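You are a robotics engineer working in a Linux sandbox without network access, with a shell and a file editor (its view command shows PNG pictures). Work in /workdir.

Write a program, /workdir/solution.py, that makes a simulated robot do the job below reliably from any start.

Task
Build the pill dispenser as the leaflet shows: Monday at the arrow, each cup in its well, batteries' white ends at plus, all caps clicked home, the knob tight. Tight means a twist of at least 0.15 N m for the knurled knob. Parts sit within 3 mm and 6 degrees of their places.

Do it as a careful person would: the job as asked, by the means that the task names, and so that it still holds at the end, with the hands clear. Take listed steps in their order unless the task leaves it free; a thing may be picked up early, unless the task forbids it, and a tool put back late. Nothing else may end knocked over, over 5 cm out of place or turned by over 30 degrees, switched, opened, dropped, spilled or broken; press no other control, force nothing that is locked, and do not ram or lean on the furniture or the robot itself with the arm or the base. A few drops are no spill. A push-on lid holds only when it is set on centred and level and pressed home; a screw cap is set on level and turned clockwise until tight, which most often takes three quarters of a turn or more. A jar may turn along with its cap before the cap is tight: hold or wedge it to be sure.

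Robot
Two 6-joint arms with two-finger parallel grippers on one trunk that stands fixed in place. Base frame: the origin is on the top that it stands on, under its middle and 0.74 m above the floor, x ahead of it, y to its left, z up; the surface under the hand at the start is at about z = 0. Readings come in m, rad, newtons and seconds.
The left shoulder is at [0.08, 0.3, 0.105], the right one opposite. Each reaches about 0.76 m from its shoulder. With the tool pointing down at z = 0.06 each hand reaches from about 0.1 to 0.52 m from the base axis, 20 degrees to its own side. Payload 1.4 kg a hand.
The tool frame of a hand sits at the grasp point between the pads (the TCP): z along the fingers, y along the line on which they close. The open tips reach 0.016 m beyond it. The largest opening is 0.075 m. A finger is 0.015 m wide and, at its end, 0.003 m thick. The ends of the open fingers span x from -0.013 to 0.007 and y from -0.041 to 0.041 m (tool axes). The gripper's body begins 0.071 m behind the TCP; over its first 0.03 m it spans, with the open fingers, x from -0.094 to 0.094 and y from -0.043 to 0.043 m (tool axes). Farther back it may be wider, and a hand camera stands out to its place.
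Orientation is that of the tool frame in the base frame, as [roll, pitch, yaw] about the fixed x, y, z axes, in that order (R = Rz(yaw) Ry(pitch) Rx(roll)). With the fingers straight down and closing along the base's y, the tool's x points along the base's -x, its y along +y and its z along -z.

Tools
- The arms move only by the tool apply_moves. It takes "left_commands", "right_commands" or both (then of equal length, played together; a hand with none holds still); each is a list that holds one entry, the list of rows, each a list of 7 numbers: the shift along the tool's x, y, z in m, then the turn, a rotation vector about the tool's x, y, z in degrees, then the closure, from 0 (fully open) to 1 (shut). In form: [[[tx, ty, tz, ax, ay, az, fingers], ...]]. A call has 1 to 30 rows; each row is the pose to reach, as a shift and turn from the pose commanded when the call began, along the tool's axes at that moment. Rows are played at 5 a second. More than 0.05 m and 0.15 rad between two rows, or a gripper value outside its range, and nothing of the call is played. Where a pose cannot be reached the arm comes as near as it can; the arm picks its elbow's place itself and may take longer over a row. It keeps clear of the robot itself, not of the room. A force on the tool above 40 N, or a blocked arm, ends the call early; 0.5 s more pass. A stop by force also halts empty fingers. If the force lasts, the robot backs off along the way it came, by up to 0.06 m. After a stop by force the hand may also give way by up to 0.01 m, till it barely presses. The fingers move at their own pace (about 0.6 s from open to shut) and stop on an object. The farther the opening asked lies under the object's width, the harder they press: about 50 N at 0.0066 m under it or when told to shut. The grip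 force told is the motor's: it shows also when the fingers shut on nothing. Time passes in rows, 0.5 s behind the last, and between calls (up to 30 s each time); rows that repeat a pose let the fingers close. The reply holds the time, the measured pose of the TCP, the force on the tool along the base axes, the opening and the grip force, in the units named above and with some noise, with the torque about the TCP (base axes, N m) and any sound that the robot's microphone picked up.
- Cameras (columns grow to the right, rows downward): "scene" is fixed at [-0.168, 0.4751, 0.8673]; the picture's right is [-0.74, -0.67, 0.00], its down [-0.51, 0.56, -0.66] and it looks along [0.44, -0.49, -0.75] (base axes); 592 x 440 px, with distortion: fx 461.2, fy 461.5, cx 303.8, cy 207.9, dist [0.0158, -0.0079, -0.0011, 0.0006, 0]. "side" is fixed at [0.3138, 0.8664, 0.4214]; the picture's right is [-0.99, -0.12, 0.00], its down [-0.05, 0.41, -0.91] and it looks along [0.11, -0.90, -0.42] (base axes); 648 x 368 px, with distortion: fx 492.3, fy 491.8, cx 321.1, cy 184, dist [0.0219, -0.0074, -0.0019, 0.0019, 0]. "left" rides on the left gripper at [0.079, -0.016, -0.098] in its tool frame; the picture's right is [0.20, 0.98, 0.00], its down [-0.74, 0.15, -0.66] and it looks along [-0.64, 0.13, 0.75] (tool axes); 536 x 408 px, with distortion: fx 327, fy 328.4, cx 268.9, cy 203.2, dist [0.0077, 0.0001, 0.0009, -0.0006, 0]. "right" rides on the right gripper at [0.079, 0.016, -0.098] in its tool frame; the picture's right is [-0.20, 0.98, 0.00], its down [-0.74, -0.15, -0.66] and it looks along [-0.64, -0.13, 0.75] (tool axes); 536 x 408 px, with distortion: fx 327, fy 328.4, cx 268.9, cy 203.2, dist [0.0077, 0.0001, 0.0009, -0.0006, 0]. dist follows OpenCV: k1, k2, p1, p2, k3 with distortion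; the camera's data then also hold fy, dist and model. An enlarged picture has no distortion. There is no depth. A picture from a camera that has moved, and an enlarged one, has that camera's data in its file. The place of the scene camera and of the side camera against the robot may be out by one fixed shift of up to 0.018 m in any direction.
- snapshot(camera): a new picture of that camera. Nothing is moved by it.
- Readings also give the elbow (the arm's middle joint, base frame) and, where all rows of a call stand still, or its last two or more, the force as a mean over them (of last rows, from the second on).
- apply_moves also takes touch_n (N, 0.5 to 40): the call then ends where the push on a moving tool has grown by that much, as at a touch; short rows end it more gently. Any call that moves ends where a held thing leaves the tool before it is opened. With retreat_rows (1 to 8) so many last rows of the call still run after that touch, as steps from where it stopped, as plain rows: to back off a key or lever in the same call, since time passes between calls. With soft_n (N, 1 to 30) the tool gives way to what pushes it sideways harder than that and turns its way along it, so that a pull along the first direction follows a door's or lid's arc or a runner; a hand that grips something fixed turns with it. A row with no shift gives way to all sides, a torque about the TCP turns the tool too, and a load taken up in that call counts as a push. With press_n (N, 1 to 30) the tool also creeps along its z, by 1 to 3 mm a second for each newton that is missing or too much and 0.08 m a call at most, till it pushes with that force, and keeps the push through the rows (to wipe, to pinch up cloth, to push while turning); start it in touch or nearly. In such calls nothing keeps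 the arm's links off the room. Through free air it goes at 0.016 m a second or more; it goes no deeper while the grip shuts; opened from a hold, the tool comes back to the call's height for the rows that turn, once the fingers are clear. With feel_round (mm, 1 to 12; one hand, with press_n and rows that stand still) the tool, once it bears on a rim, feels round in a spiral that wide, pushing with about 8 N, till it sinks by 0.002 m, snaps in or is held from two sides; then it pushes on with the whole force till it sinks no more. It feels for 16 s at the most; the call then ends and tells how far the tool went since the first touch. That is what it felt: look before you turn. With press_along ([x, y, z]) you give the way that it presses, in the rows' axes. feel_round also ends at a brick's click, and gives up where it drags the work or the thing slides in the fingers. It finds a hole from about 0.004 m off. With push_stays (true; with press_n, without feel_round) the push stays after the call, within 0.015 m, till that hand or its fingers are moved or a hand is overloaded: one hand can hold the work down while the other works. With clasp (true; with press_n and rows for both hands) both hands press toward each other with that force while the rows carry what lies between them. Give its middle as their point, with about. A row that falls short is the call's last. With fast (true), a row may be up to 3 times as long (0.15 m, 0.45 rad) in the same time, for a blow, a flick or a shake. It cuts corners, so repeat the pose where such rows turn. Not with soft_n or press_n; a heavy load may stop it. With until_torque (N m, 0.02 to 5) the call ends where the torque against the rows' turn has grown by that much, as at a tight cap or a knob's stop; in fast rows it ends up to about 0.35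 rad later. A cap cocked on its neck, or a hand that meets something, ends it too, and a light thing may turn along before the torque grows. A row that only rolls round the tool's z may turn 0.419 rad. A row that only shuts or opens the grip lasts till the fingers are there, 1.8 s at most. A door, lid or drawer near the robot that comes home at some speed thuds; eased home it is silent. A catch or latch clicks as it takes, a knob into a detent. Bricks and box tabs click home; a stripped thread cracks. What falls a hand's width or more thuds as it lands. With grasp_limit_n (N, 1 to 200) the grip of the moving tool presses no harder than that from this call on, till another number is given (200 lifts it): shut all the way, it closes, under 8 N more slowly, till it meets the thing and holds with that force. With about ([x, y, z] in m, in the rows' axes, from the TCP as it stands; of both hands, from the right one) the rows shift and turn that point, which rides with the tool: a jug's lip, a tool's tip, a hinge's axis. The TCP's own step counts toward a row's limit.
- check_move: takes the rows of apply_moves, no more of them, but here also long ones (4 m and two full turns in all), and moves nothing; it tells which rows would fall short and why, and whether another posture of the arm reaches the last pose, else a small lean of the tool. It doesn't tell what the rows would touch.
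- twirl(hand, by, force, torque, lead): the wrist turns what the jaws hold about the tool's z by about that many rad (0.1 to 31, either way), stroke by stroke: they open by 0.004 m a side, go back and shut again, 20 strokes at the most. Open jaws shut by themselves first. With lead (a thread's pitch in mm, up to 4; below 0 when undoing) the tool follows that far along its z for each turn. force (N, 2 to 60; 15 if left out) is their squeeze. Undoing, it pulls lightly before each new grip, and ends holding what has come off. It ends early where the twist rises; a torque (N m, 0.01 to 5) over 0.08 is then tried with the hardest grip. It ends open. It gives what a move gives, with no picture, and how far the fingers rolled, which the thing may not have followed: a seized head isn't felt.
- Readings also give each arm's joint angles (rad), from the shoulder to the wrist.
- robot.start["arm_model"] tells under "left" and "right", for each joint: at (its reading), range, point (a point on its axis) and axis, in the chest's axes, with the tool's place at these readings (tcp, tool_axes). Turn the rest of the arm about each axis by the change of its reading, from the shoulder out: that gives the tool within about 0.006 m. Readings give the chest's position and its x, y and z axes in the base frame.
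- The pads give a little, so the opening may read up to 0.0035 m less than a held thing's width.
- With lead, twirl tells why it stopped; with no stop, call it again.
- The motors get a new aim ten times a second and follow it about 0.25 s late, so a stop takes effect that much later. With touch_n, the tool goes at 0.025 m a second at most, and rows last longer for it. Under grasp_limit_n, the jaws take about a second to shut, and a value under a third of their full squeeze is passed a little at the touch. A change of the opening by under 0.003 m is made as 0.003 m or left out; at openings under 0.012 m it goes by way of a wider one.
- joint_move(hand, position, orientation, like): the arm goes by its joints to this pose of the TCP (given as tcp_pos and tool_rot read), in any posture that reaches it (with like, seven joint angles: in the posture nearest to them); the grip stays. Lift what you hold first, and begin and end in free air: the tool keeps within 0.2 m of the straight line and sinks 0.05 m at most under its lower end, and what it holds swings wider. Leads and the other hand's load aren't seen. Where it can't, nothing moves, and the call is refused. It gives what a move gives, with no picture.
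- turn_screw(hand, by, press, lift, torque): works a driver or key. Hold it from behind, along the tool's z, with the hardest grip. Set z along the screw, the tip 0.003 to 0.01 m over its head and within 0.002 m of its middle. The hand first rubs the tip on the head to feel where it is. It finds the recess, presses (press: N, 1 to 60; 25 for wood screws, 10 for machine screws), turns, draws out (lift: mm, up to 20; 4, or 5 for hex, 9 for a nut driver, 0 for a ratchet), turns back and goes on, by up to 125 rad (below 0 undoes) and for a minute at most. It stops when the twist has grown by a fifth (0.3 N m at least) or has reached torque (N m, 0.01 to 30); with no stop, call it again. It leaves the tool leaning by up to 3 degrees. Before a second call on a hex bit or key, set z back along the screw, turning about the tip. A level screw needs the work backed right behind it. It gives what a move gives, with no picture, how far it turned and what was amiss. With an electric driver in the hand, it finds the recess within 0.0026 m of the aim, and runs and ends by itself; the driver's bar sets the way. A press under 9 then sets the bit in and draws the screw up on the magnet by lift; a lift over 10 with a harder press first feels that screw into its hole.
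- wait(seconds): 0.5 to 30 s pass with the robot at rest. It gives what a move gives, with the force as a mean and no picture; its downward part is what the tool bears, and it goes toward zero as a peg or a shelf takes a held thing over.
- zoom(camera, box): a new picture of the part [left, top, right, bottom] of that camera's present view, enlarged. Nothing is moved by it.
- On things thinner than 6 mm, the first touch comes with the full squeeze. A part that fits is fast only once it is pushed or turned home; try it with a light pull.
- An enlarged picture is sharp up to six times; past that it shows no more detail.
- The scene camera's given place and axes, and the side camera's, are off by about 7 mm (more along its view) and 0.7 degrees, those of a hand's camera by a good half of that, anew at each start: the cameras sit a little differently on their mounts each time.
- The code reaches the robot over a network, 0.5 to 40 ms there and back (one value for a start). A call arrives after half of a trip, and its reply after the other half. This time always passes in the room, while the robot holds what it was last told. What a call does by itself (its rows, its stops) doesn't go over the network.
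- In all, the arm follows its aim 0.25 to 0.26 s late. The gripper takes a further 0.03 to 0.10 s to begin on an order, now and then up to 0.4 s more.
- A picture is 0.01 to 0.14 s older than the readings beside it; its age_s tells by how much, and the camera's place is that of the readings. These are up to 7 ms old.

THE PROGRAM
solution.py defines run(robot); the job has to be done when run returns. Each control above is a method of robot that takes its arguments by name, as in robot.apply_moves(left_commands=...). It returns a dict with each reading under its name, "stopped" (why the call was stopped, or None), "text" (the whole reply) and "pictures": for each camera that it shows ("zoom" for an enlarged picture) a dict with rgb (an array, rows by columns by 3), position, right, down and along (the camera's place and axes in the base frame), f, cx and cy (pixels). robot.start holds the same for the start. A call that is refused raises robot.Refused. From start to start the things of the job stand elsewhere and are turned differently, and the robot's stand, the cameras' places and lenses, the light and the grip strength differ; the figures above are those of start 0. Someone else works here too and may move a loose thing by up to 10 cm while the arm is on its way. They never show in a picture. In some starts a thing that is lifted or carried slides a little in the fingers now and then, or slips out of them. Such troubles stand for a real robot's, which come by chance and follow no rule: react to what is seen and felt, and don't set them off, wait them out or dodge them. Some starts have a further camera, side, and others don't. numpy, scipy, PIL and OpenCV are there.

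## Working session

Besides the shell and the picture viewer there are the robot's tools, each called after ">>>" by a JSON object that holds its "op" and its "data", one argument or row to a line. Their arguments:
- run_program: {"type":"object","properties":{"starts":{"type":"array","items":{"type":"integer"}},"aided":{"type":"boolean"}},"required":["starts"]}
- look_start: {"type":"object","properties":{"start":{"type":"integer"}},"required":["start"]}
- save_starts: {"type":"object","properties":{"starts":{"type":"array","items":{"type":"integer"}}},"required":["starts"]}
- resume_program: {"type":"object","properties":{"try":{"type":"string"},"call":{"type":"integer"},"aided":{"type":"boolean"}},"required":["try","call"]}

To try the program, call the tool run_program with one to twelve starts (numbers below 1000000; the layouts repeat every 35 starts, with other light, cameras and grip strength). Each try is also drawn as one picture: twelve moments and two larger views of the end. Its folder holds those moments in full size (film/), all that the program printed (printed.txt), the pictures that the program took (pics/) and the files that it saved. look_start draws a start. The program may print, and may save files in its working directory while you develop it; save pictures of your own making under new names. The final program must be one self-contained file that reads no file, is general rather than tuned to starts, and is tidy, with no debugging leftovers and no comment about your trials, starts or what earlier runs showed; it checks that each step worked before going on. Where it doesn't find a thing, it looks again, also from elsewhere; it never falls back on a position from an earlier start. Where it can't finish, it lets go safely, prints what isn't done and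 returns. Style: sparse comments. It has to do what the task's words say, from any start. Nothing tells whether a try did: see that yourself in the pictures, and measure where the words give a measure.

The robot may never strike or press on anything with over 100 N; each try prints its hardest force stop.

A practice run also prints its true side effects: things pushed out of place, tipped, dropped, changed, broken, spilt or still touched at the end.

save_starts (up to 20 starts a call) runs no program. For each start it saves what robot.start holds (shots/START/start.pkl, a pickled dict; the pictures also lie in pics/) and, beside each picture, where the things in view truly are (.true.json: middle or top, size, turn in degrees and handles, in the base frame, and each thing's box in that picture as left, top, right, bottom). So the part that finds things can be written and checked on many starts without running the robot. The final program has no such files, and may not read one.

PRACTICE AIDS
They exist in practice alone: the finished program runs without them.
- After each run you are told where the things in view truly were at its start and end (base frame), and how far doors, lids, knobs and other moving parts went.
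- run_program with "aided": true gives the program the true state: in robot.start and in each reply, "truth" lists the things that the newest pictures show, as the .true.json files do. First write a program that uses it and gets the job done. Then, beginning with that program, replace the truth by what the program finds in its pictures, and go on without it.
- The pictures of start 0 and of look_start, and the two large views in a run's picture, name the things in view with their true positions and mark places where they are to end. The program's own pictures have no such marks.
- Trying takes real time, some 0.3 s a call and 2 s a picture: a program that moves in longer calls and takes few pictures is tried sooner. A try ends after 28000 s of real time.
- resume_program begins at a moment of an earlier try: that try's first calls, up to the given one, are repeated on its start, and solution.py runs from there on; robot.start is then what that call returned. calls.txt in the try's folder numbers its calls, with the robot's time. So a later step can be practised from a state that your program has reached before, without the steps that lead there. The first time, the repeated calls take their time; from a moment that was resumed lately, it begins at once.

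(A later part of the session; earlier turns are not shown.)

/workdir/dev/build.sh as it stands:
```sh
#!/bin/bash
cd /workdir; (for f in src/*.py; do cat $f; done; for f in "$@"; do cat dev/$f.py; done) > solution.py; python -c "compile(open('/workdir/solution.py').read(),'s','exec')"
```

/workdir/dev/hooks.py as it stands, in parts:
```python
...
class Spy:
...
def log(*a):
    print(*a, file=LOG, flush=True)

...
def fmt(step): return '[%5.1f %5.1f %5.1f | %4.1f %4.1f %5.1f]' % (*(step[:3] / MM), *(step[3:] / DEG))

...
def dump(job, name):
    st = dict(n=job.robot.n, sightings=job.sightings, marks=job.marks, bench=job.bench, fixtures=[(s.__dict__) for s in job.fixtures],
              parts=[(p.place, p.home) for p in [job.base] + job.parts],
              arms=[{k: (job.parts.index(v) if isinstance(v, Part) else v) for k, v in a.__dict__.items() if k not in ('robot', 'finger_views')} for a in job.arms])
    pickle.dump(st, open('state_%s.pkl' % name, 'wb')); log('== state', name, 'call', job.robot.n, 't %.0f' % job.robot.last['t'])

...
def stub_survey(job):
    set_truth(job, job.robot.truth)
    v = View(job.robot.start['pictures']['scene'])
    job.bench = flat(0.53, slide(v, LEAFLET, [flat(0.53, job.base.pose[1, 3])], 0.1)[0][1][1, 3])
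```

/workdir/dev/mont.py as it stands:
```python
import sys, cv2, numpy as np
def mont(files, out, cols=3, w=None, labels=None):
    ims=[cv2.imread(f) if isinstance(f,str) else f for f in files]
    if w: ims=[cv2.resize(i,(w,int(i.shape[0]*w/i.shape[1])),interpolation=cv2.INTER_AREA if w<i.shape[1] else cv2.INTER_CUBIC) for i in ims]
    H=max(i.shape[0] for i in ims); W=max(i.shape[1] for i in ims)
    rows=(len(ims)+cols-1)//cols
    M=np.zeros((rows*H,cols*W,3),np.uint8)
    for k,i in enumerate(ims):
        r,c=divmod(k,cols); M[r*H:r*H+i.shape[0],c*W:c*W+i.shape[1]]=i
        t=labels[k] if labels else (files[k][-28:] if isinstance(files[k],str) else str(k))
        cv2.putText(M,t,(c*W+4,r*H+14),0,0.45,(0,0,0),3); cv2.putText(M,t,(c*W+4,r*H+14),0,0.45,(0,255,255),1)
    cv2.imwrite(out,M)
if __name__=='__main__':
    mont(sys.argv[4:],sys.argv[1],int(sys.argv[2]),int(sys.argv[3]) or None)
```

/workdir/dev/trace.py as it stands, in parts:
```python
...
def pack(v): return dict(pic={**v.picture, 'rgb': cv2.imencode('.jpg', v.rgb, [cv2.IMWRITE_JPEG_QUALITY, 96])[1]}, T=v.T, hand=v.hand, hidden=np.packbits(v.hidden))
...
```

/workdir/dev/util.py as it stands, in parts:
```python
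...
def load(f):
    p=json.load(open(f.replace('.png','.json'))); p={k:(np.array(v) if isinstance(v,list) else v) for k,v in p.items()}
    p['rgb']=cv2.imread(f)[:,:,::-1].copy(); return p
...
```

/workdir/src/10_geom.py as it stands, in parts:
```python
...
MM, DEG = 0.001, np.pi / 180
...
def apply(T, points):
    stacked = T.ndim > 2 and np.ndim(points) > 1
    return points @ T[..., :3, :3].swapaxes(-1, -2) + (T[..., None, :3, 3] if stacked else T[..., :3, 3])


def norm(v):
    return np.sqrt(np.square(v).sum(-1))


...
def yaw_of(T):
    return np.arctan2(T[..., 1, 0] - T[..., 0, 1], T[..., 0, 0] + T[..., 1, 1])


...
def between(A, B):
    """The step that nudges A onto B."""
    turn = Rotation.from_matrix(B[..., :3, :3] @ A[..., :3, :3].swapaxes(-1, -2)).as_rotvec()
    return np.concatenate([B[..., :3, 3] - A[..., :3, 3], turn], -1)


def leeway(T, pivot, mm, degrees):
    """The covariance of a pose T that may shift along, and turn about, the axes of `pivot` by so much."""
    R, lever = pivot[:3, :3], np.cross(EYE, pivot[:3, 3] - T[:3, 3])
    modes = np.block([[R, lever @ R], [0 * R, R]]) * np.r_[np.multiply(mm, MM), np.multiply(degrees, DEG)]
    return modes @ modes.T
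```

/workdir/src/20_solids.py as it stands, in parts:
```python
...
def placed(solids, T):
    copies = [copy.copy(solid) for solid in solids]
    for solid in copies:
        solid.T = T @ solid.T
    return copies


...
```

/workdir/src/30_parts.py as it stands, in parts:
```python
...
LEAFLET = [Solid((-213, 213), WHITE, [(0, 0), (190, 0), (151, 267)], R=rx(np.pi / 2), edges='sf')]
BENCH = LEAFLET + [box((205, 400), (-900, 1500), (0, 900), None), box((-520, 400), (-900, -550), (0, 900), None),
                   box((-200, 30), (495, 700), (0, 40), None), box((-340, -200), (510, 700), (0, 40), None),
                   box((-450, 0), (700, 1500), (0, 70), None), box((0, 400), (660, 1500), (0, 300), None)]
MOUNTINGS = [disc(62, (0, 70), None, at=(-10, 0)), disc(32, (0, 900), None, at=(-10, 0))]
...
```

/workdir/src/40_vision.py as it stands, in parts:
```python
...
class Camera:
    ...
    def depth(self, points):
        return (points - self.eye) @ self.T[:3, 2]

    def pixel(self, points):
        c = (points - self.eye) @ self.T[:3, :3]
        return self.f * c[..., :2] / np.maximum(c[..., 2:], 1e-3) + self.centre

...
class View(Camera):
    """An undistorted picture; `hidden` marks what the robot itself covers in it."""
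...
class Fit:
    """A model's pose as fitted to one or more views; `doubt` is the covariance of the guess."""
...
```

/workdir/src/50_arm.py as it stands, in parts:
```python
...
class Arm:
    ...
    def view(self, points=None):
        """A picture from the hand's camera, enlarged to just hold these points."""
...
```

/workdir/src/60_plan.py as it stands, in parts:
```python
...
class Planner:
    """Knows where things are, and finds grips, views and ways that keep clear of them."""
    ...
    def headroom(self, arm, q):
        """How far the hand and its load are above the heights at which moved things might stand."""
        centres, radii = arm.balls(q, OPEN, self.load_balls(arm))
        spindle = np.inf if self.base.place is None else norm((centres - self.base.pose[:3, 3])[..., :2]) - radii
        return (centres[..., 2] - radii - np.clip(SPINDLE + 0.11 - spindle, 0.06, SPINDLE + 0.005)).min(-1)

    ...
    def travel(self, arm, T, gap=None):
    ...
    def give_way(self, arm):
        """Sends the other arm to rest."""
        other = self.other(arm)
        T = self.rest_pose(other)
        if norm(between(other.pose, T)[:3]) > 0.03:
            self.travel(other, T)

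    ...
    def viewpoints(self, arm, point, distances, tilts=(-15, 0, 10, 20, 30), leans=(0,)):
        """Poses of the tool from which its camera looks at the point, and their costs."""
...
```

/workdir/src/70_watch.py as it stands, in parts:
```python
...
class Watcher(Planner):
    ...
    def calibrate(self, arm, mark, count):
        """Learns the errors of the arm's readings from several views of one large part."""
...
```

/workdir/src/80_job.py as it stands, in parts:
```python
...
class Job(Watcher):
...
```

>>> {"op": "run_program", "data": {
  "starts": [24,12],
  "aided": true
}}

```text
start 24: the program crashed; ended at 57 s after 27 calls; force stops 0; side effects: none; picture: runs/014_start24/film.png
truly, at the start (base frame, m): dispenser base middle [0.36, -0.18, 0.05], turned -90.0 degrees; monday dose cup middle [0.278, -0.426, 0.016], turned 95.0 degrees; tuesday dose cup middle [0.143, -0.417, 0.016], turned -151.0 degrees; wednesday dose cup middle [0.341, -0.437, 0.016], turned 107.0 degrees; thursday dose cup middle [0.334, -0.367, 0.016], turned -72.0 degrees; friday dose cup middle [0.243, -0.37, 0.016], turned -1.0 degrees; saturday dose cup middle [0.332, -0.525, 0.016], turned -103.0 degrees; sunday dose cup middle [0.387, -0.314, 0.016], turned 7.0 degrees; cup wheel middle [0.415, 0.045, 0.015], turned -50.0 degrees; dispenser cover middle [0.503, -0.544, 0.029], turned -12.0 degrees; cover washer middle [0.456, -0.347, 0.013], turned -62.0 degrees; dispenser battery middle [0.236, 0.09, 0.007], turned -86.0 degrees; dispenser battery middle [0.087, 0.054, 0.007], turned -41.0 degrees; battery hatch middle [0.088, -0.158, 0.011], turned -19.0 degrees; alarm lens middle [0.162, -0.009, 0.012], turned 93.0 degrees; window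 lid middle [0.273, 0.289, 0.012], turned 116.0 degrees
truly, at the end (base frame, m): dispenser base middle [0.36, -0.18, 0.05], turned -90.0 degrees; monday dose cup middle [0.278, -0.426, 0.016], turned 95.0 degrees; tuesday dose cup middle [0.143, -0.417, 0.016], turned -151.0 degrees; wednesday dose cup middle [0.341, -0.437, 0.016], turned 107.0 degrees; thursday dose cup middle [0.334, -0.367, 0.016], turned -72.0 degrees; friday dose cup middle [0.243, -0.37, 0.016], turned -1.0 degrees; saturday dose cup middle [0.332, -0.525, 0.016], turned -103.0 degrees; sunday dose cup middle [0.387, -0.314, 0.016], turned 7.0 degrees; cup wheel middle [0.415, 0.045, 0.015], turned -50.0 degrees; dispenser cover middle [0.503, -0.544, 0.029], turned -12.0 degrees; cover washer middle [0.456, -0.347, 0.013], turned -62.0 degrees; dispenser battery middle [0.236, 0.09, 0.007], turned -86.0 degrees; dispenser battery middle [0.087, 0.054, 0.007], turned -41.0 degrees; battery hatch middle [0.088, -0.158, 0.011], turned -19.0 degrees; alarm lens middle [0.162, -0.009, 0.012], turned 93.0 degrees; window lid middle [0.273, 0.289, 0.012], turned 116.0 degrees
Traceback (most recent call last):
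  File "solution.py", line 1390, in run
    arm, seat = job.fit_in(part)
                ~~~~~~~~~~^^^^^^
  File "solution.py", line 1260, in fit_in
    self.take(arm, part, G)
    ~~~~~~~~~^^^^^^^^^^^^^^
  File "solution.py", line 1342, in g
    r = f(self, *a, **k)
  File "solution.py", line 1181, in take
    self.travel(arm, self.above(arm, part.pose @ G, HOVER, gap), gap)
    ~~~~~~~~~~~^^^^^^^^^^^^^^^^^^^^^^^^^^^^^^^^^^^^^^^^^^^^^^^^^^^^^^
  File "solution.py", line 943, in travel
    for corner in self.route(arm, arm.joints_for(T), max(arm.gap, gap or 0)):
                  ~~~~~~~~~~^^^^^^^^^^^^^^^^^^^^^^^^^^^^^^^^^^^^^^^^^^^^^^^^
  File "solution.py", line 929, in route
    raise Trouble('no clear way')
<run_path>.Trouble: no clear way

start 12: the program crashed; ended at 289 s after 266 calls; force stops 0; side effects: pd cover is still touched; picture: runs/014_start12/film.png
truly, at the start (base frame, m): dispenser base middle [0.36, 0.12, 0.05], turned -90.0 degrees; monday dose cup middle [0.257, -0.16, 0.016], turned 179.0 degrees; tuesday dose cup middle [0.189, -0.035, 0.016], turned 132.0 degrees; wednesday dose cup middle [0.095, -0.056, 0.016], turned 127.0 degrees; thursday dose cup middle [0.356, -0.078, 0.016], turned -105.0 degrees; friday dose cup middle [0.302, -0.1, 0.016], turned -92.0 degrees; saturday dose cup middle [0.313, -0.162, 0.016], turned -101.0 degrees; sunday dose cup middle [0.319, -0.011, 0.016], turned -120.0 degrees; cup wheel middle [0.393, 0.354, 0.015], turned -173.0 degrees; dispenser cover middle [0.467, -0.248, 0.029], turned -21.0 degrees; cover washer middle [0.444, -0.064, 0.013], turned -88.0 degrees; dispenser battery middle [0.253, -0.04, 0.007], turned 56.0 degrees; dispenser battery middle [0.298,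 0.535, 0.007], turned 42.0 degrees; battery hatch middle [0.125, 0.503, 0.011], turned 22.0 degrees; alarm lens middle [0.156, 0.392, 0.012], turned 89.0 degrees; window lid middle [0.134, 0.184, 0.012], turned 52.0 degrees
truly, at the end (base frame, m): dispenser base middle [0.36, 0.12, 0.05], turned -90.0 degrees; monday dose cup middle [0.257, -0.16, 0.016], turned 179.0 degrees; tuesday dose cup middle [0.189, -0.035, 0.016], turned 132.0 degrees; wednesday dose cup middle [0.413, 0.067, 0.05], turned 171.0 degrees; thursday dose cup middle [0.356, -0.078, 0.016], turned -105.0 degrees; friday dose cup middle [0.302, -0.1, 0.016], turned -92.0 degrees; saturday dose cup middle [0.313, -0.162, 0.016], turned -101.0 degrees; sunday dose cup middle [0.319, -0.011, 0.016], turned -120.0 degrees; cup wheel middle [0.4, 0.12, 0.045], turned -89.0 degrees; dispenser cover middle [0.463, -0.249, 0.093], turned -21.0 degrees; cover washer middle [0.444, -0.064, 0.013], turned -88.0 degrees; dispenser battery middle [0.278, 0.156, 0.037], turned -90.0 degrees; dispenser battery middle [0.249, 0.156, 0.037], turned -91.0 degrees; battery hatch middle [0.264, 0.156, 0.038], turned -90.0 degrees; alarm lens middle [0.278, 0.07, 0.04], turned 60.0 degrees; window lid middle [0.134, 0.184, 0.012], turned 52.0 degrees
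Traceback (most recent call last):
  File "solution.py", line 1390, in run
    arm, seat = job.fit_in(part)
                ~~~~~~~~~~^^^^^^
  File "solution.py", line 1264, in fit_in
    seat = self.insert(arm, target)
  File "solution.py", line 1230, in insert
    self.travel(arm, self.above(arm, part.host.pose @ target @ inv(arm.grip), self.lift_over(part), arm.gap))
    ~~~~~~~~~~~^^^^^^^^^^^^^^^^^^^^^^^^^^^^^^^^^^^^^^^^^^^^^^^^^^^^^^^^^^^^^^^^^^^^^^^^^^^^^^^^^^^^^^^^^^^^^^
  File "solution.py", line 943, in travel
    for corner in self.route(arm, arm.joints_for(T), max(arm.gap, gap or 0)):
                  ~~~~~~~~~~^^^^^^^^^^^^^^^^^^^^^^^^^^^^^^^^^^^^^^^^^^^^^^^^
  File "solution.py", line 929, in route
    raise Trouble('no clear way')
<run_path>.Trouble: no clear way
```

```bash
cd /workdir; cat runs/014_start12/log.txt | cut -c1-130 | grep -v "grip 0\|refit base"
```

```text
mark error [  1.8   0.2   0.0 |  0.0  0.0   0.2] [1.87 2.27 1.75 1.77 2.04 1.85 1.71 1.6  2.26 0.86 1.65 1.2 ] 1
== state cal call 27 t 59
## battery left tilt 6 final True call 28 t 59 real 70 cpu 10
  31 refit battery 0.78 n 126 [  2.1  -1.3   1.0 |  0.1 -0.1   0.5]
  37 lower True to 0.0 [ -0.6  -0.3   1.3 | -0.0 -0.1  -0.0] [-0.8 -0.8  1.3]
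  39 refit battery 0.52 n 79 [ -0.4  -0.7   0.3 |  0.0 -0.0  -0.4]
  took: gap 13.2 grip vs plan [  0.2  -0.1  -0.8 | -0.1 -0.2   0.3]
    seen rel [ -0.3  -1.4  84.1 |  0.3 -0.3   0.4] TRUE [ -0.5  -2.0  82.9 |  0.0  0.0   0.0]
  48 lower True to 16.4 [  0.3  -0.7  16.9 | -0.0 -0.1  -0.1] [ 1.2 -0.1  0.1]
    seen rel [  0.9   0.1  16.5 | -0.1 -0.1   0.0] TRUE [  1.5  -1.0  15.9 |  0.0  0.0   0.0]
  56 lower False to -1.1 [ -0.1   0.3   5.6 |  0.0 -0.0   0.0] [0.4 1.4 5. ]
   [57 apply_moves] heard: snap
  push 12 [ -0.3   0.6  -5.1 | -0.1  0.0   0.1]
  62 refit battery 0.76 n 103 [ -0.3  -0.2   0.0 | -0.0  0.0  -0.0]
  done TRUE [ -0.5   0.0  -0.1 |  0.0  0.0   0.0]
== state 0 call 62 t 97
## battery left tilt 6 final True call 63 t 97 real 119 cpu 11
  65 refit battery 0.61 n 127 [ -0.3   3.2   0.5 |  0.0  0.0   0.6]
  71 lower True to 0.0 [  0.5   0.8  -0.2 | -0.1 -0.2   0.0] [ 2.6  2.5 -0.6]
  73 refit battery 0.39 n 80 [ -0.6  -0.4   0.4 |  0.0 -0.0   1.1]
  took: gap 13.2 grip vs plan [  1.8   0.1  -1.2 | -0.2  0.0  -1.2]
    seen rel [  3.1  -1.0  76.6 | -0.0 -0.7   0.3] TRUE [  2.5  -1.0  76.9 |  0.0  0.0  -1.0]
  82 lower True to 16.4 [  0.4  -0.6  16.5 | -0.1 -0.1  -0.1] [ 0.5  0.7 -0.3]
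    seen rel [  0.7  -0.3  16.6 | -0.1 -0.1  -0.4] TRUE [  0.5   0.0  16.9 |  0.0  0.0  -1.0]
  90 lower False to -1.1 [  0.3  -0.2   4.7 | -0.2 -0.3   0.0] [-0.6  1.1  4.5]
   [91 apply_moves] heard: snap
  push 12 [  0.5   0.4  -5.2 |  0.1  0.1   0.1]
  96 refit battery 0.75 n 103 [  1.0  -0.0   0.1 |  0.0 -0.0  -0.8]
  done TRUE [ -0.5   0.0  -0.1 |  0.0  0.0  -1.0]
== state 1 call 96 t 129
## alarm lens left tilt 6 final True call 97 t 129 real 173 cpu 12
  99 refit alarm lens 0.69 n 95 [ -0.2  -0.7   1.0 | -0.0  0.1  -0.0]
  105 lower True to 0.0 [  0.2  -0.8  -0.1 | -0.1  0.2  -0.1] [-1.   0.5  1.8]
  107 refit alarm lens 0.27 n 82 [  0.3  -0.1   0.3 |  0.0  0.0   0.0]
  took: gap 27.8 grip vs plan [ -0.3   0.0  -1.3 | -0.2 -0.2  -0.1]
    seen rel [  1.1   0.8  85.4 |  0.2  0.4  -0.3] TRUE [ -2.0   0.0  86.0 |  0.0  0.0 150.0]
  117 lower True to 11.0 [ -0.2  -0.0  10.2 | -0.1  0.0  -0.0] [ 1.2 -2.1  2.2]
    seen rel [ -0.1   0.2  10.3 |  0.1  0.3  -0.0] TRUE [ -1.0   0.0  10.0 |  0.0  0.0 150.0]
  127 lower False to -4.0 [  0.4  -0.3   0.6 | -0.1 -0.0   0.1] [ 0.5 -1.4  4.7]
  push 12 [ -0.8  -0.7   0.3 | -0.2  0.0  -0.0]
   [130 apply_moves] heard: snap
  push 18 [  0.2  -0.2  -1.5 | -0.2 -0.1  -0.1]
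  135 refit alarm lens 0.63 n 86 [ -0.1  -0.7  -0.0 | -0.0  0.0   0.0]
  done TRUE [  0.0   0.0   0.0 |  0.0  0.0 150.0]
== state 2 call 135 t 165
## battery hatch left tilt -0 final True call 136 t 165 real 228 cpu 14
  138 refit battery hatch 0.64 n 209 [ -0.6   0.5   2.1 |  0.0  0.1   0.4]
  143 lower True to 0.0 [ -0.0  -0.1   0.2 | -0.1 -0.1  -0.0] [-0.2  0.8  1.1]
  145 refit battery hatch 0.55 n 193 [ -0.1  -0.3   0.5 | -0.1  0.3   0.2]
  took: gap 56.6 grip vs plan [ -0.6  -0.3  -1.9 | -0.1 -0.2  -0.1]
    seen rel [ -0.4  -0.6  84.6 | -0.2 -0.4   0.2] TRUE [ -1.0  -1.0  83.0 |  0.0  0.0   0.0]
  154 lower True to 20.0 [ -0.3  -0.4  20.3 | -0.1  0.1   0.0] [ 0.4 -0.3  1. ]
    seen rel [ -0.6  -0.0  20.4 | -0.1  0.1  -0.1] TRUE [ -1.0   0.0  20.0 |  0.0  0.0   0.0]
  168 lower False to -2.5 [  0.3  -0.1   1.5 |  0.0 -0.0   0.0] [ 1.1 -1.2  5.4]
  push 12 [ -1.1  -0.3   0.3 | -0.1  0.0  -0.1]
   [171 apply_moves] heard: snap
  push 18 [ -0.3   0.4  -1.2 | -0.2  0.0  -0.0]
  176 refit battery hatch 0.75 n 206 [ -0.4   0.2   0.5 |  0.1  0.1  -0.0]
  done TRUE [  0.0   0.0   0.0 |  0.0  0.0   0.0]
== state 3 call 176 t 203
## cup wheel left tilt 20 final True call 177 t 203 real 294 cpu 15
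  179 refit cup wheel 0.85 n 615 [  0.1   1.5  -0.5 |  0.2  0.5   0.3]
  184 lower True to 0.0 [  0.1   0.4  -0.6 | -0.3 -0.2   0.2] [ 0.6 -0.3  0.7]
  186 refit cup wheel 0.77 n 730 [ -0.6   0.4   0.1 |  0.1  0.4  -0.1]
  took: gap 28.8 grip vs plan [  0.2  -0.5  -1.0 |  0.6  0.4   0.0]
    seen rel [  0.7  -1.1  87.6 | -0.8 -0.2  -0.5] TRUE [  0.0  -1.0  86.6 |  0.0  0.0   0.0]
  194 lower True to 21.8 [  0.1   0.4  21.3 | -0.1  0.1   0.1] [ 1.1 -1.4 -0.7]
    seen rel [  0.4   0.5  21.2 | -0.0  0.3  -0.5] TRUE [  0.0   0.0  21.6 |  0.0  0.0   0.0]
  206 lower False to -5.7 [  0.5   1.2  -0.6 | -0.1 -0.1   0.2] [-0.2 -0.5  4.4]
  210 refit cup wheel 0.80 n 400 [  0.6   1.3  -0.4 | -0.2  0.2   0.0]
  done TRUE [  0.0   0.0   0.6 |  0.0  0.0   1.0]
== state 4 call 210 t 233
## Wednesday cup left tilt 12 final True call 211 t 233 real 345 cpu 16
  213 refit Wednesday cup 0.58 n 166 [  2.6  -4.0   1.0 | -0.1  0.0   0.0]
  218 lower True to 0.0 [ -0.4  -0.6   0.7 | -0.2 -0.2   0.0] [ 0.9 -0.4  2.9]
  220 refit Wednesday cup 0.37 n 147 [ -0.3   0.1   0.9 | -0.2  0.0  -0.0]
  took: gap 29.3 grip vs plan [  0.8  -0.3  -1.4 |  0.4  0.0   0.2]
  224 refit cup wheel 0.81 n 625 [  0.7   0.2  -0.3 | -0.3  0.5   0.2]
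    seen rel [  0.3  -3.3  64.3 |  0.7  0.5  -0.7] TRUE [ -4.4   0.5  64.8 | -0.0 -0.0 -101.0]
  229 lower True to 13.0 [ -1.3   0.1  14.4 | -0.1  0.3  -0.1] [-1.6  0.6  0. ]
  231 refit cup wheel 0.73 n 681 [  0.1   0.5   0.0 | -0.3  0.5   0.0]
    seen rel [  0.2  -1.3  14.3 | -0.2 -0.2  -0.0] TRUE [ -1.4   0.5  14.8 | -0.0 -0.0 -100.0]
  237 lower False to -4.5 [  1.4  -0.3   8.8 | -0.1 -0.2   0.0] [ 6.7 -4.9  2.3]
  241 lower True to 13.0 [  0.5   0.1  13.6 |  0.0 -0.2   0.1] [ 7.  -3.5  2.1]
  243 refit cup wheel 0.74 n 682 [ -0.2  -0.3   0.0 | -0.3  0.4   0.0]
    seen rel [ -0.7   1.1  13.6 |  0.2 -0.0   0.1] TRUE [  0.6   0.5  13.8 | -0.0 -0.0 -100.0]
  250 lower True to -4.5 [  0.6   0.6  -1.5 | -0.1 -0.1   0.1] [ 2.3 -3.   4.4]
  254 refit Wednesday cup 0.76 n 117 [  0.1  -0.3  -0.5 |  0.0  0.0  -0.0]
  done TRUE [ -0.4   1.5  -0.2 | -0.0 -0.0 -100.0]
== state 5 call 254 t 270
## cover right tilt 44 final True call 255 t 270 real 401 cpu 18
  258 refit cover 0.53 n 419 [ -0.9  -2.3  -1.7 | -0.0 -0.2  -2.9]
  263 lower True to 0.0 [  0.6  -0.1   0.8 | -0.0 -0.2  -0.3] [ 2.7 -1.   0.2]
  265 refit cover 0.45 n 604 [  0.5   2.3  -0.6 | -0.3  0.1   1.2]
  took: gap 28.1 grip vs plan [ -0.7   0.0   2.6 | -0.7  0.4  -0.8]
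```

```bash
cd /workdir/runs/014_start12; python ../../dev/mont.py ../../v/a.png 3 640 fit_258a* fit_265a* fit_107a* fit_220a* fit_231a_cupwheel.jpg fit_231b_cupwheel.jpg
```

```text
(no output)
```

View /workdir/v/a.png

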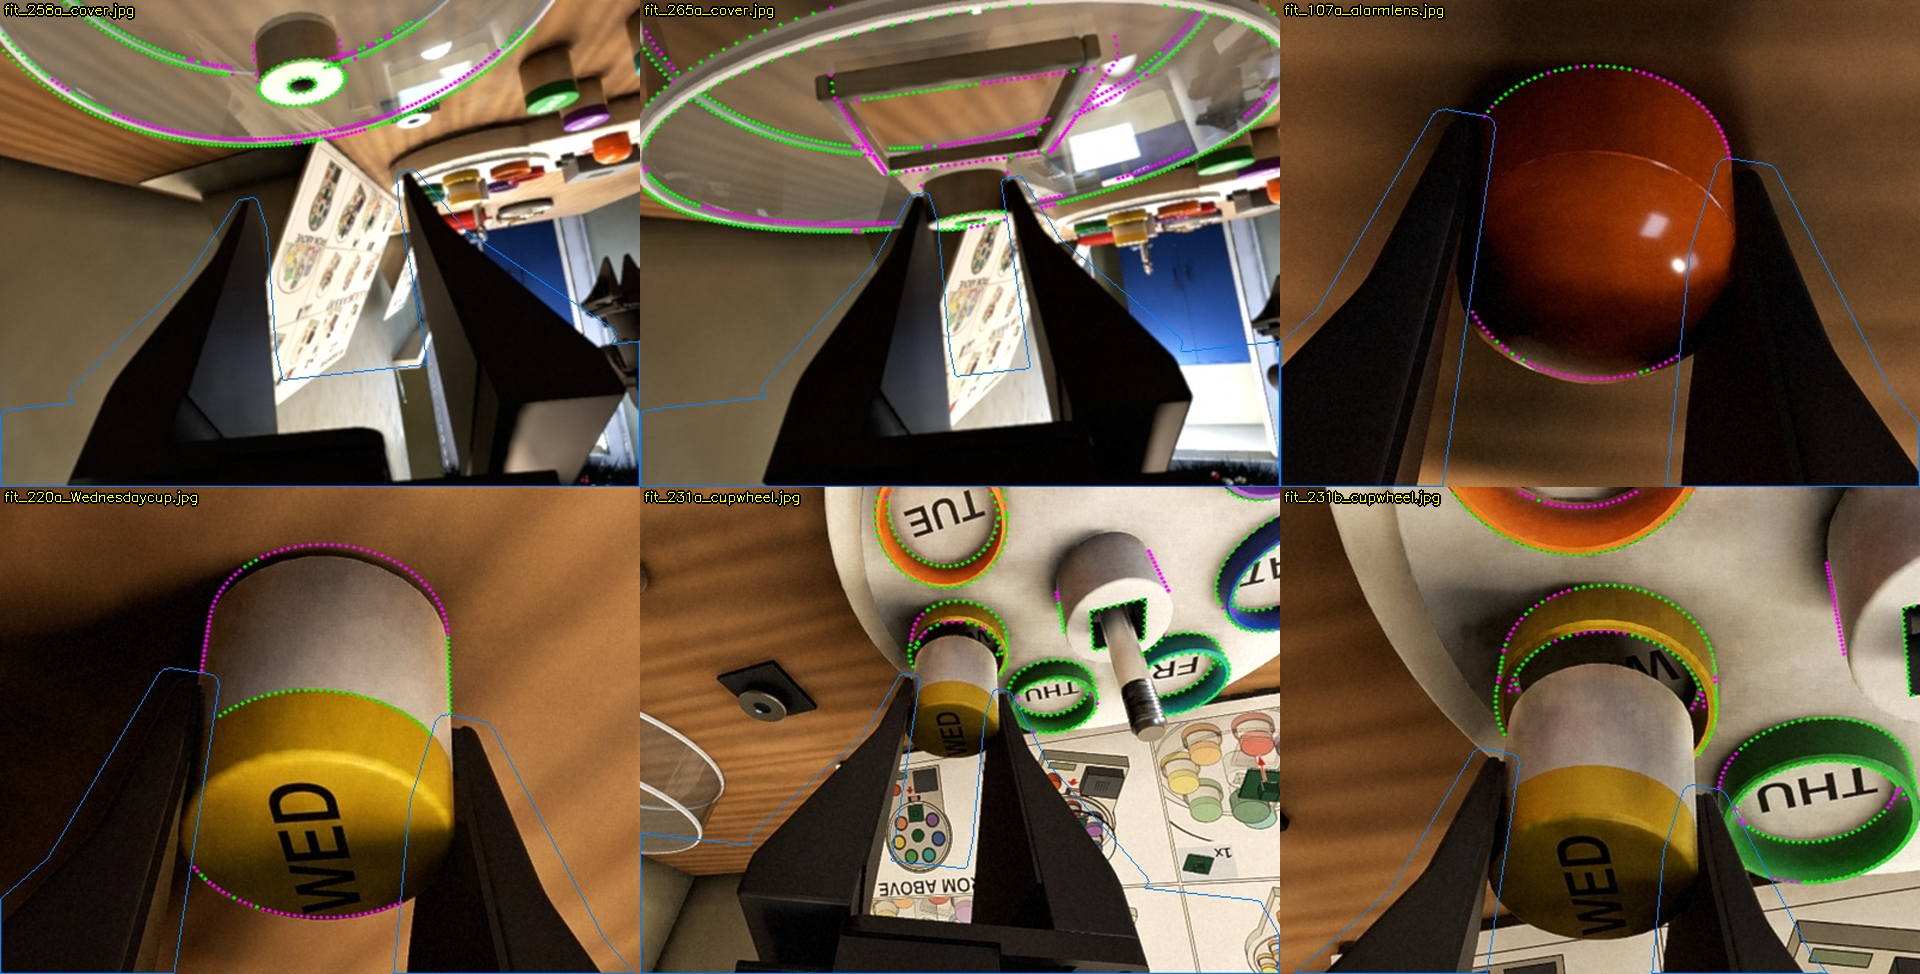

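```bash
cd /workdir; cat > dev/x6.py <<'E'

def run(robot):
    robot = Spy(robot); job = Job(robot); stub_survey(job); true = job.base.pose
    job.headroom = lambda arm, q: np.minimum(Planner.headroom(job, arm, q) + 0.02, 1)
    for arm in job.arms: job.calibrate(arm, job.base, 6)
    log('mark error', fmt(between(true, job.base.pose)), job.misfit, len(job.marks)); dump(job, 'cal')
    y = job.bench[1, 3]; V = []
    for k, p in ((1, (0.53, y - 0.2)), (1, (0.45, y - 0.5)), (1, (0.15, y - 0.5)), (1, (0.05, -0.04)), (1, (0.08, 0.25)), (0, (0.08, -0.25)), (0, (0.05, 0.04)), (0, (0.53, y + 0.2)), (0, (0.42, y + 0.55)), (0, (0.25, y + 0.58)), (0, (0.7, y + 0.4))):
        arm = job.arms[k]; job.give_way(arm)
        T, cost = job.viewpoints(arm, np.r_[p, 0], (0.25, 0.3, 0.35, 0.45, 0.55), leans=(-20, 0, 20))
        if not len(T): log('none', p); continue
        for j in range(2):
            i = cost.argmin()
            try: job.travel(arm, T[i])
            except Trouble as e: log(p, e); break
            V.append((p, pack(arm.view())))
            cost = cost - 8 * np.minimum(norm(T[:, :3, 3] - T[i, :3, 3]), 0.2)
    pickle.dump(V, open('V.pkl', 'wb'))
E
dev/build.sh hooks trace x6
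```

```text
(no output)
```

>>> {"op": "run_program", "data": {
  "starts": [26],
  "aided": true
}}

```text
start 26: the program crashed; ended at 7 s after 3 calls; force stops 0; side effects: none; picture: runs/015_start26/film.png
truly, at the start (base frame, m): dispenser base middle [0.36, -0.18, 0.05], turned -90.0 degrees; monday dose cup middle [0.339, -0.406, 0.016], turned -113.0 degrees; tuesday dose cup middle [0.165, -0.392, 0.016], turned -15.0 degrees; wednesday dose cup middle [0.207, -0.501, 0.016], turned 158.0 degrees; thursday dose cup middle [0.361, -0.326, 0.016], turned -121.0 degrees; friday dose cup middle [0.264, -0.46, 0.016], turned 148.0 degrees; saturday dose cup middle [0.267, -0.562, 0.016], turned 161.0 degrees; sunday dose cup middle [0.249, -0.333, 0.016], turned -96.0 degrees; cup wheel middle [0.415, 0.045, 0.015], turned -50.0 degrees; dispenser cover middle [0.482, -0.542, 0.029], turned 167.0 degrees; cover washer middle [0.43, -0.319, 0.013], turned -76.0 degrees; dispenser battery middle [0.366, 0.303, 0.007], turned -5.0 degrees; dispenser battery middle [0.11, -0.011, 0.007], turned -82.0 degrees; battery hatch middle [0.086, 0.13, 0.011], turned 159.0 degrees; alarm lens middle [0.585, 0.159, 0.012], turned -49.0 degrees; window lid middle [0.162, 0.19, 0.012], turned 180.0 degrees
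truly, at the end (base frame, m): dispenser base middle [0.36, -0.18, 0.05], turned -90.0 degrees; monday dose cup middle [0.339, -0.406, 0.016], turned -113.0 degrees; tuesday dose cup middle [0.165, -0.392, 0.016], turned -15.0 degrees; wednesday dose cup middle [0.207, -0.501, 0.016], turned 158.0 degrees; thursday dose cup middle [0.361, -0.326, 0.016], turned -121.0 degrees; friday dose cup middle [0.264, -0.46, 0.016], turned 148.0 degrees; saturday dose cup middle [0.267, -0.562, 0.016], turned 161.0 degrees; sunday dose cup middle [0.249, -0.333, 0.016], turned -96.0 degrees; cup wheel middle [0.415, 0.045, 0.015], turned -50.0 degrees; dispenser cover middle [0.482, -0.542, 0.029], turned 167.0 degrees; cover washer middle [0.43, -0.319, 0.013], turned -76.0 degrees; dispenser battery middle [0.366, 0.303, 0.007], turned -5.0 degrees; dispenser battery middle [0.11, -0.011, 0.007], turned -82.0 degrees; battery hatch middle [0.086, 0.13, 0.011], turned 159.0 degrees; alarm lens middle [0.585, 0.159, 0.012], turned -49.0 degrees; window lid middle [0.162, 0.19, 0.012], turned 180.0 degrees
Traceback (most recent call last):
  File "solution.py", line 1379, in run
    for arm in job.arms: job.calibrate(arm, job.base, 6)
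                         ~~~~~~~~~~~~~^^^^^^^^^^^^^^^^^^
  File "solution.py", line 1111, in calibrate
    self.travel(arm, T[cost.argmin()])
    ~~~~~~~~~~~^^^^^^^^^^^^^^^^^^^^^^^
  File "solution.py", line 943, in travel
    for corner in self.route(arm, arm.joints_for(T), max(arm.gap, gap or 0)):
                  ~~~~~~~~~~^^^^^^^^^^^^^^^^^^^^^^^^^^^^^^^^^^^^^^^^^^^^^^^^
  File "solution.py", line 929, in route
    raise Trouble('no clear way')
<run_path>.Trouble: no clear way
```

```bash
cd /workdir; cat runs/015*/log.txt; cat >> dev/lib.py <<'E'
def unpack(d):
    v=View({**d['pic'],'rgb':cv2.imdecode(d['pic']['rgb'],1)},d['T']); v.hand=d['hand']; v.hidden=np.unpackbits(d['hidden'])[:v.hidden.size].reshape(v.hidden.shape); return v
def wire(view,solids,im=None,col=(0,255,255)):
    im=view.rgb[:,:,::-1].copy() if im is None else im
    for s in solids:
        c=apply(s.T,s.corners); n=len(c)//2
        for i in range(n):
            for a,b in ((i,(i+1)%n),(n+i,n+(i+1)%n))+(((i,n+i),) if n<10 or i%4==0 else ()):
                p=np.linspace(c[a],c[b],40); p=p[view.depth(p)>0.03]
                if len(p)>1: cv2.polylines(im,[np.clip(view.pixel(p),-5000,5000).round().astype(np.int32)],False,col,1,cv2.LINE_AA)
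    return im
E
cat > dev/t.py <<'E'
exec(open('/workdir/dev/lib.py').read())
V=[(p,unpack(d)) for p,d in pickle.load(open('runs/015_start26/V.pkl','rb'))]
st=pickle.load(open('runs/015_start26/state_cal.pkl','rb')); B=st['bench']
f=Fit([v for p,v in V],LEAFLET,B,leeway(B,B,[30,30,1],[.1,.1,2]),reach=30); f=Fit([v for p,v in V],LEAFLET,B,leeway(B,B,[30,30,1],[.1,.1,2]),reach=10,start=f.T); print(B[:3,3],f.T[:3,3],yaw_of(f.T)/DEG,f.score)
mont([wire(v,placed(BENCH,f.T)+MOUNTINGS) for p,v in V],'v/a.png',5,400)
E
python dev/t.py
```

```text
Traceback (most recent call last):
  File "/workdir/dev/t.py", line 2, in <module>
    V=[(p,unpack(d)) for p,d in pickle.load(open('runs/015_start26/V.pkl','rb'))]
                                            ~~~~^^^^^^^^^^^^^^^^^^^^^^^^^^^^^^^
FileNotFoundError: [Errno 2] No such file or directory: 'runs/015_start26/V.pkl'
```

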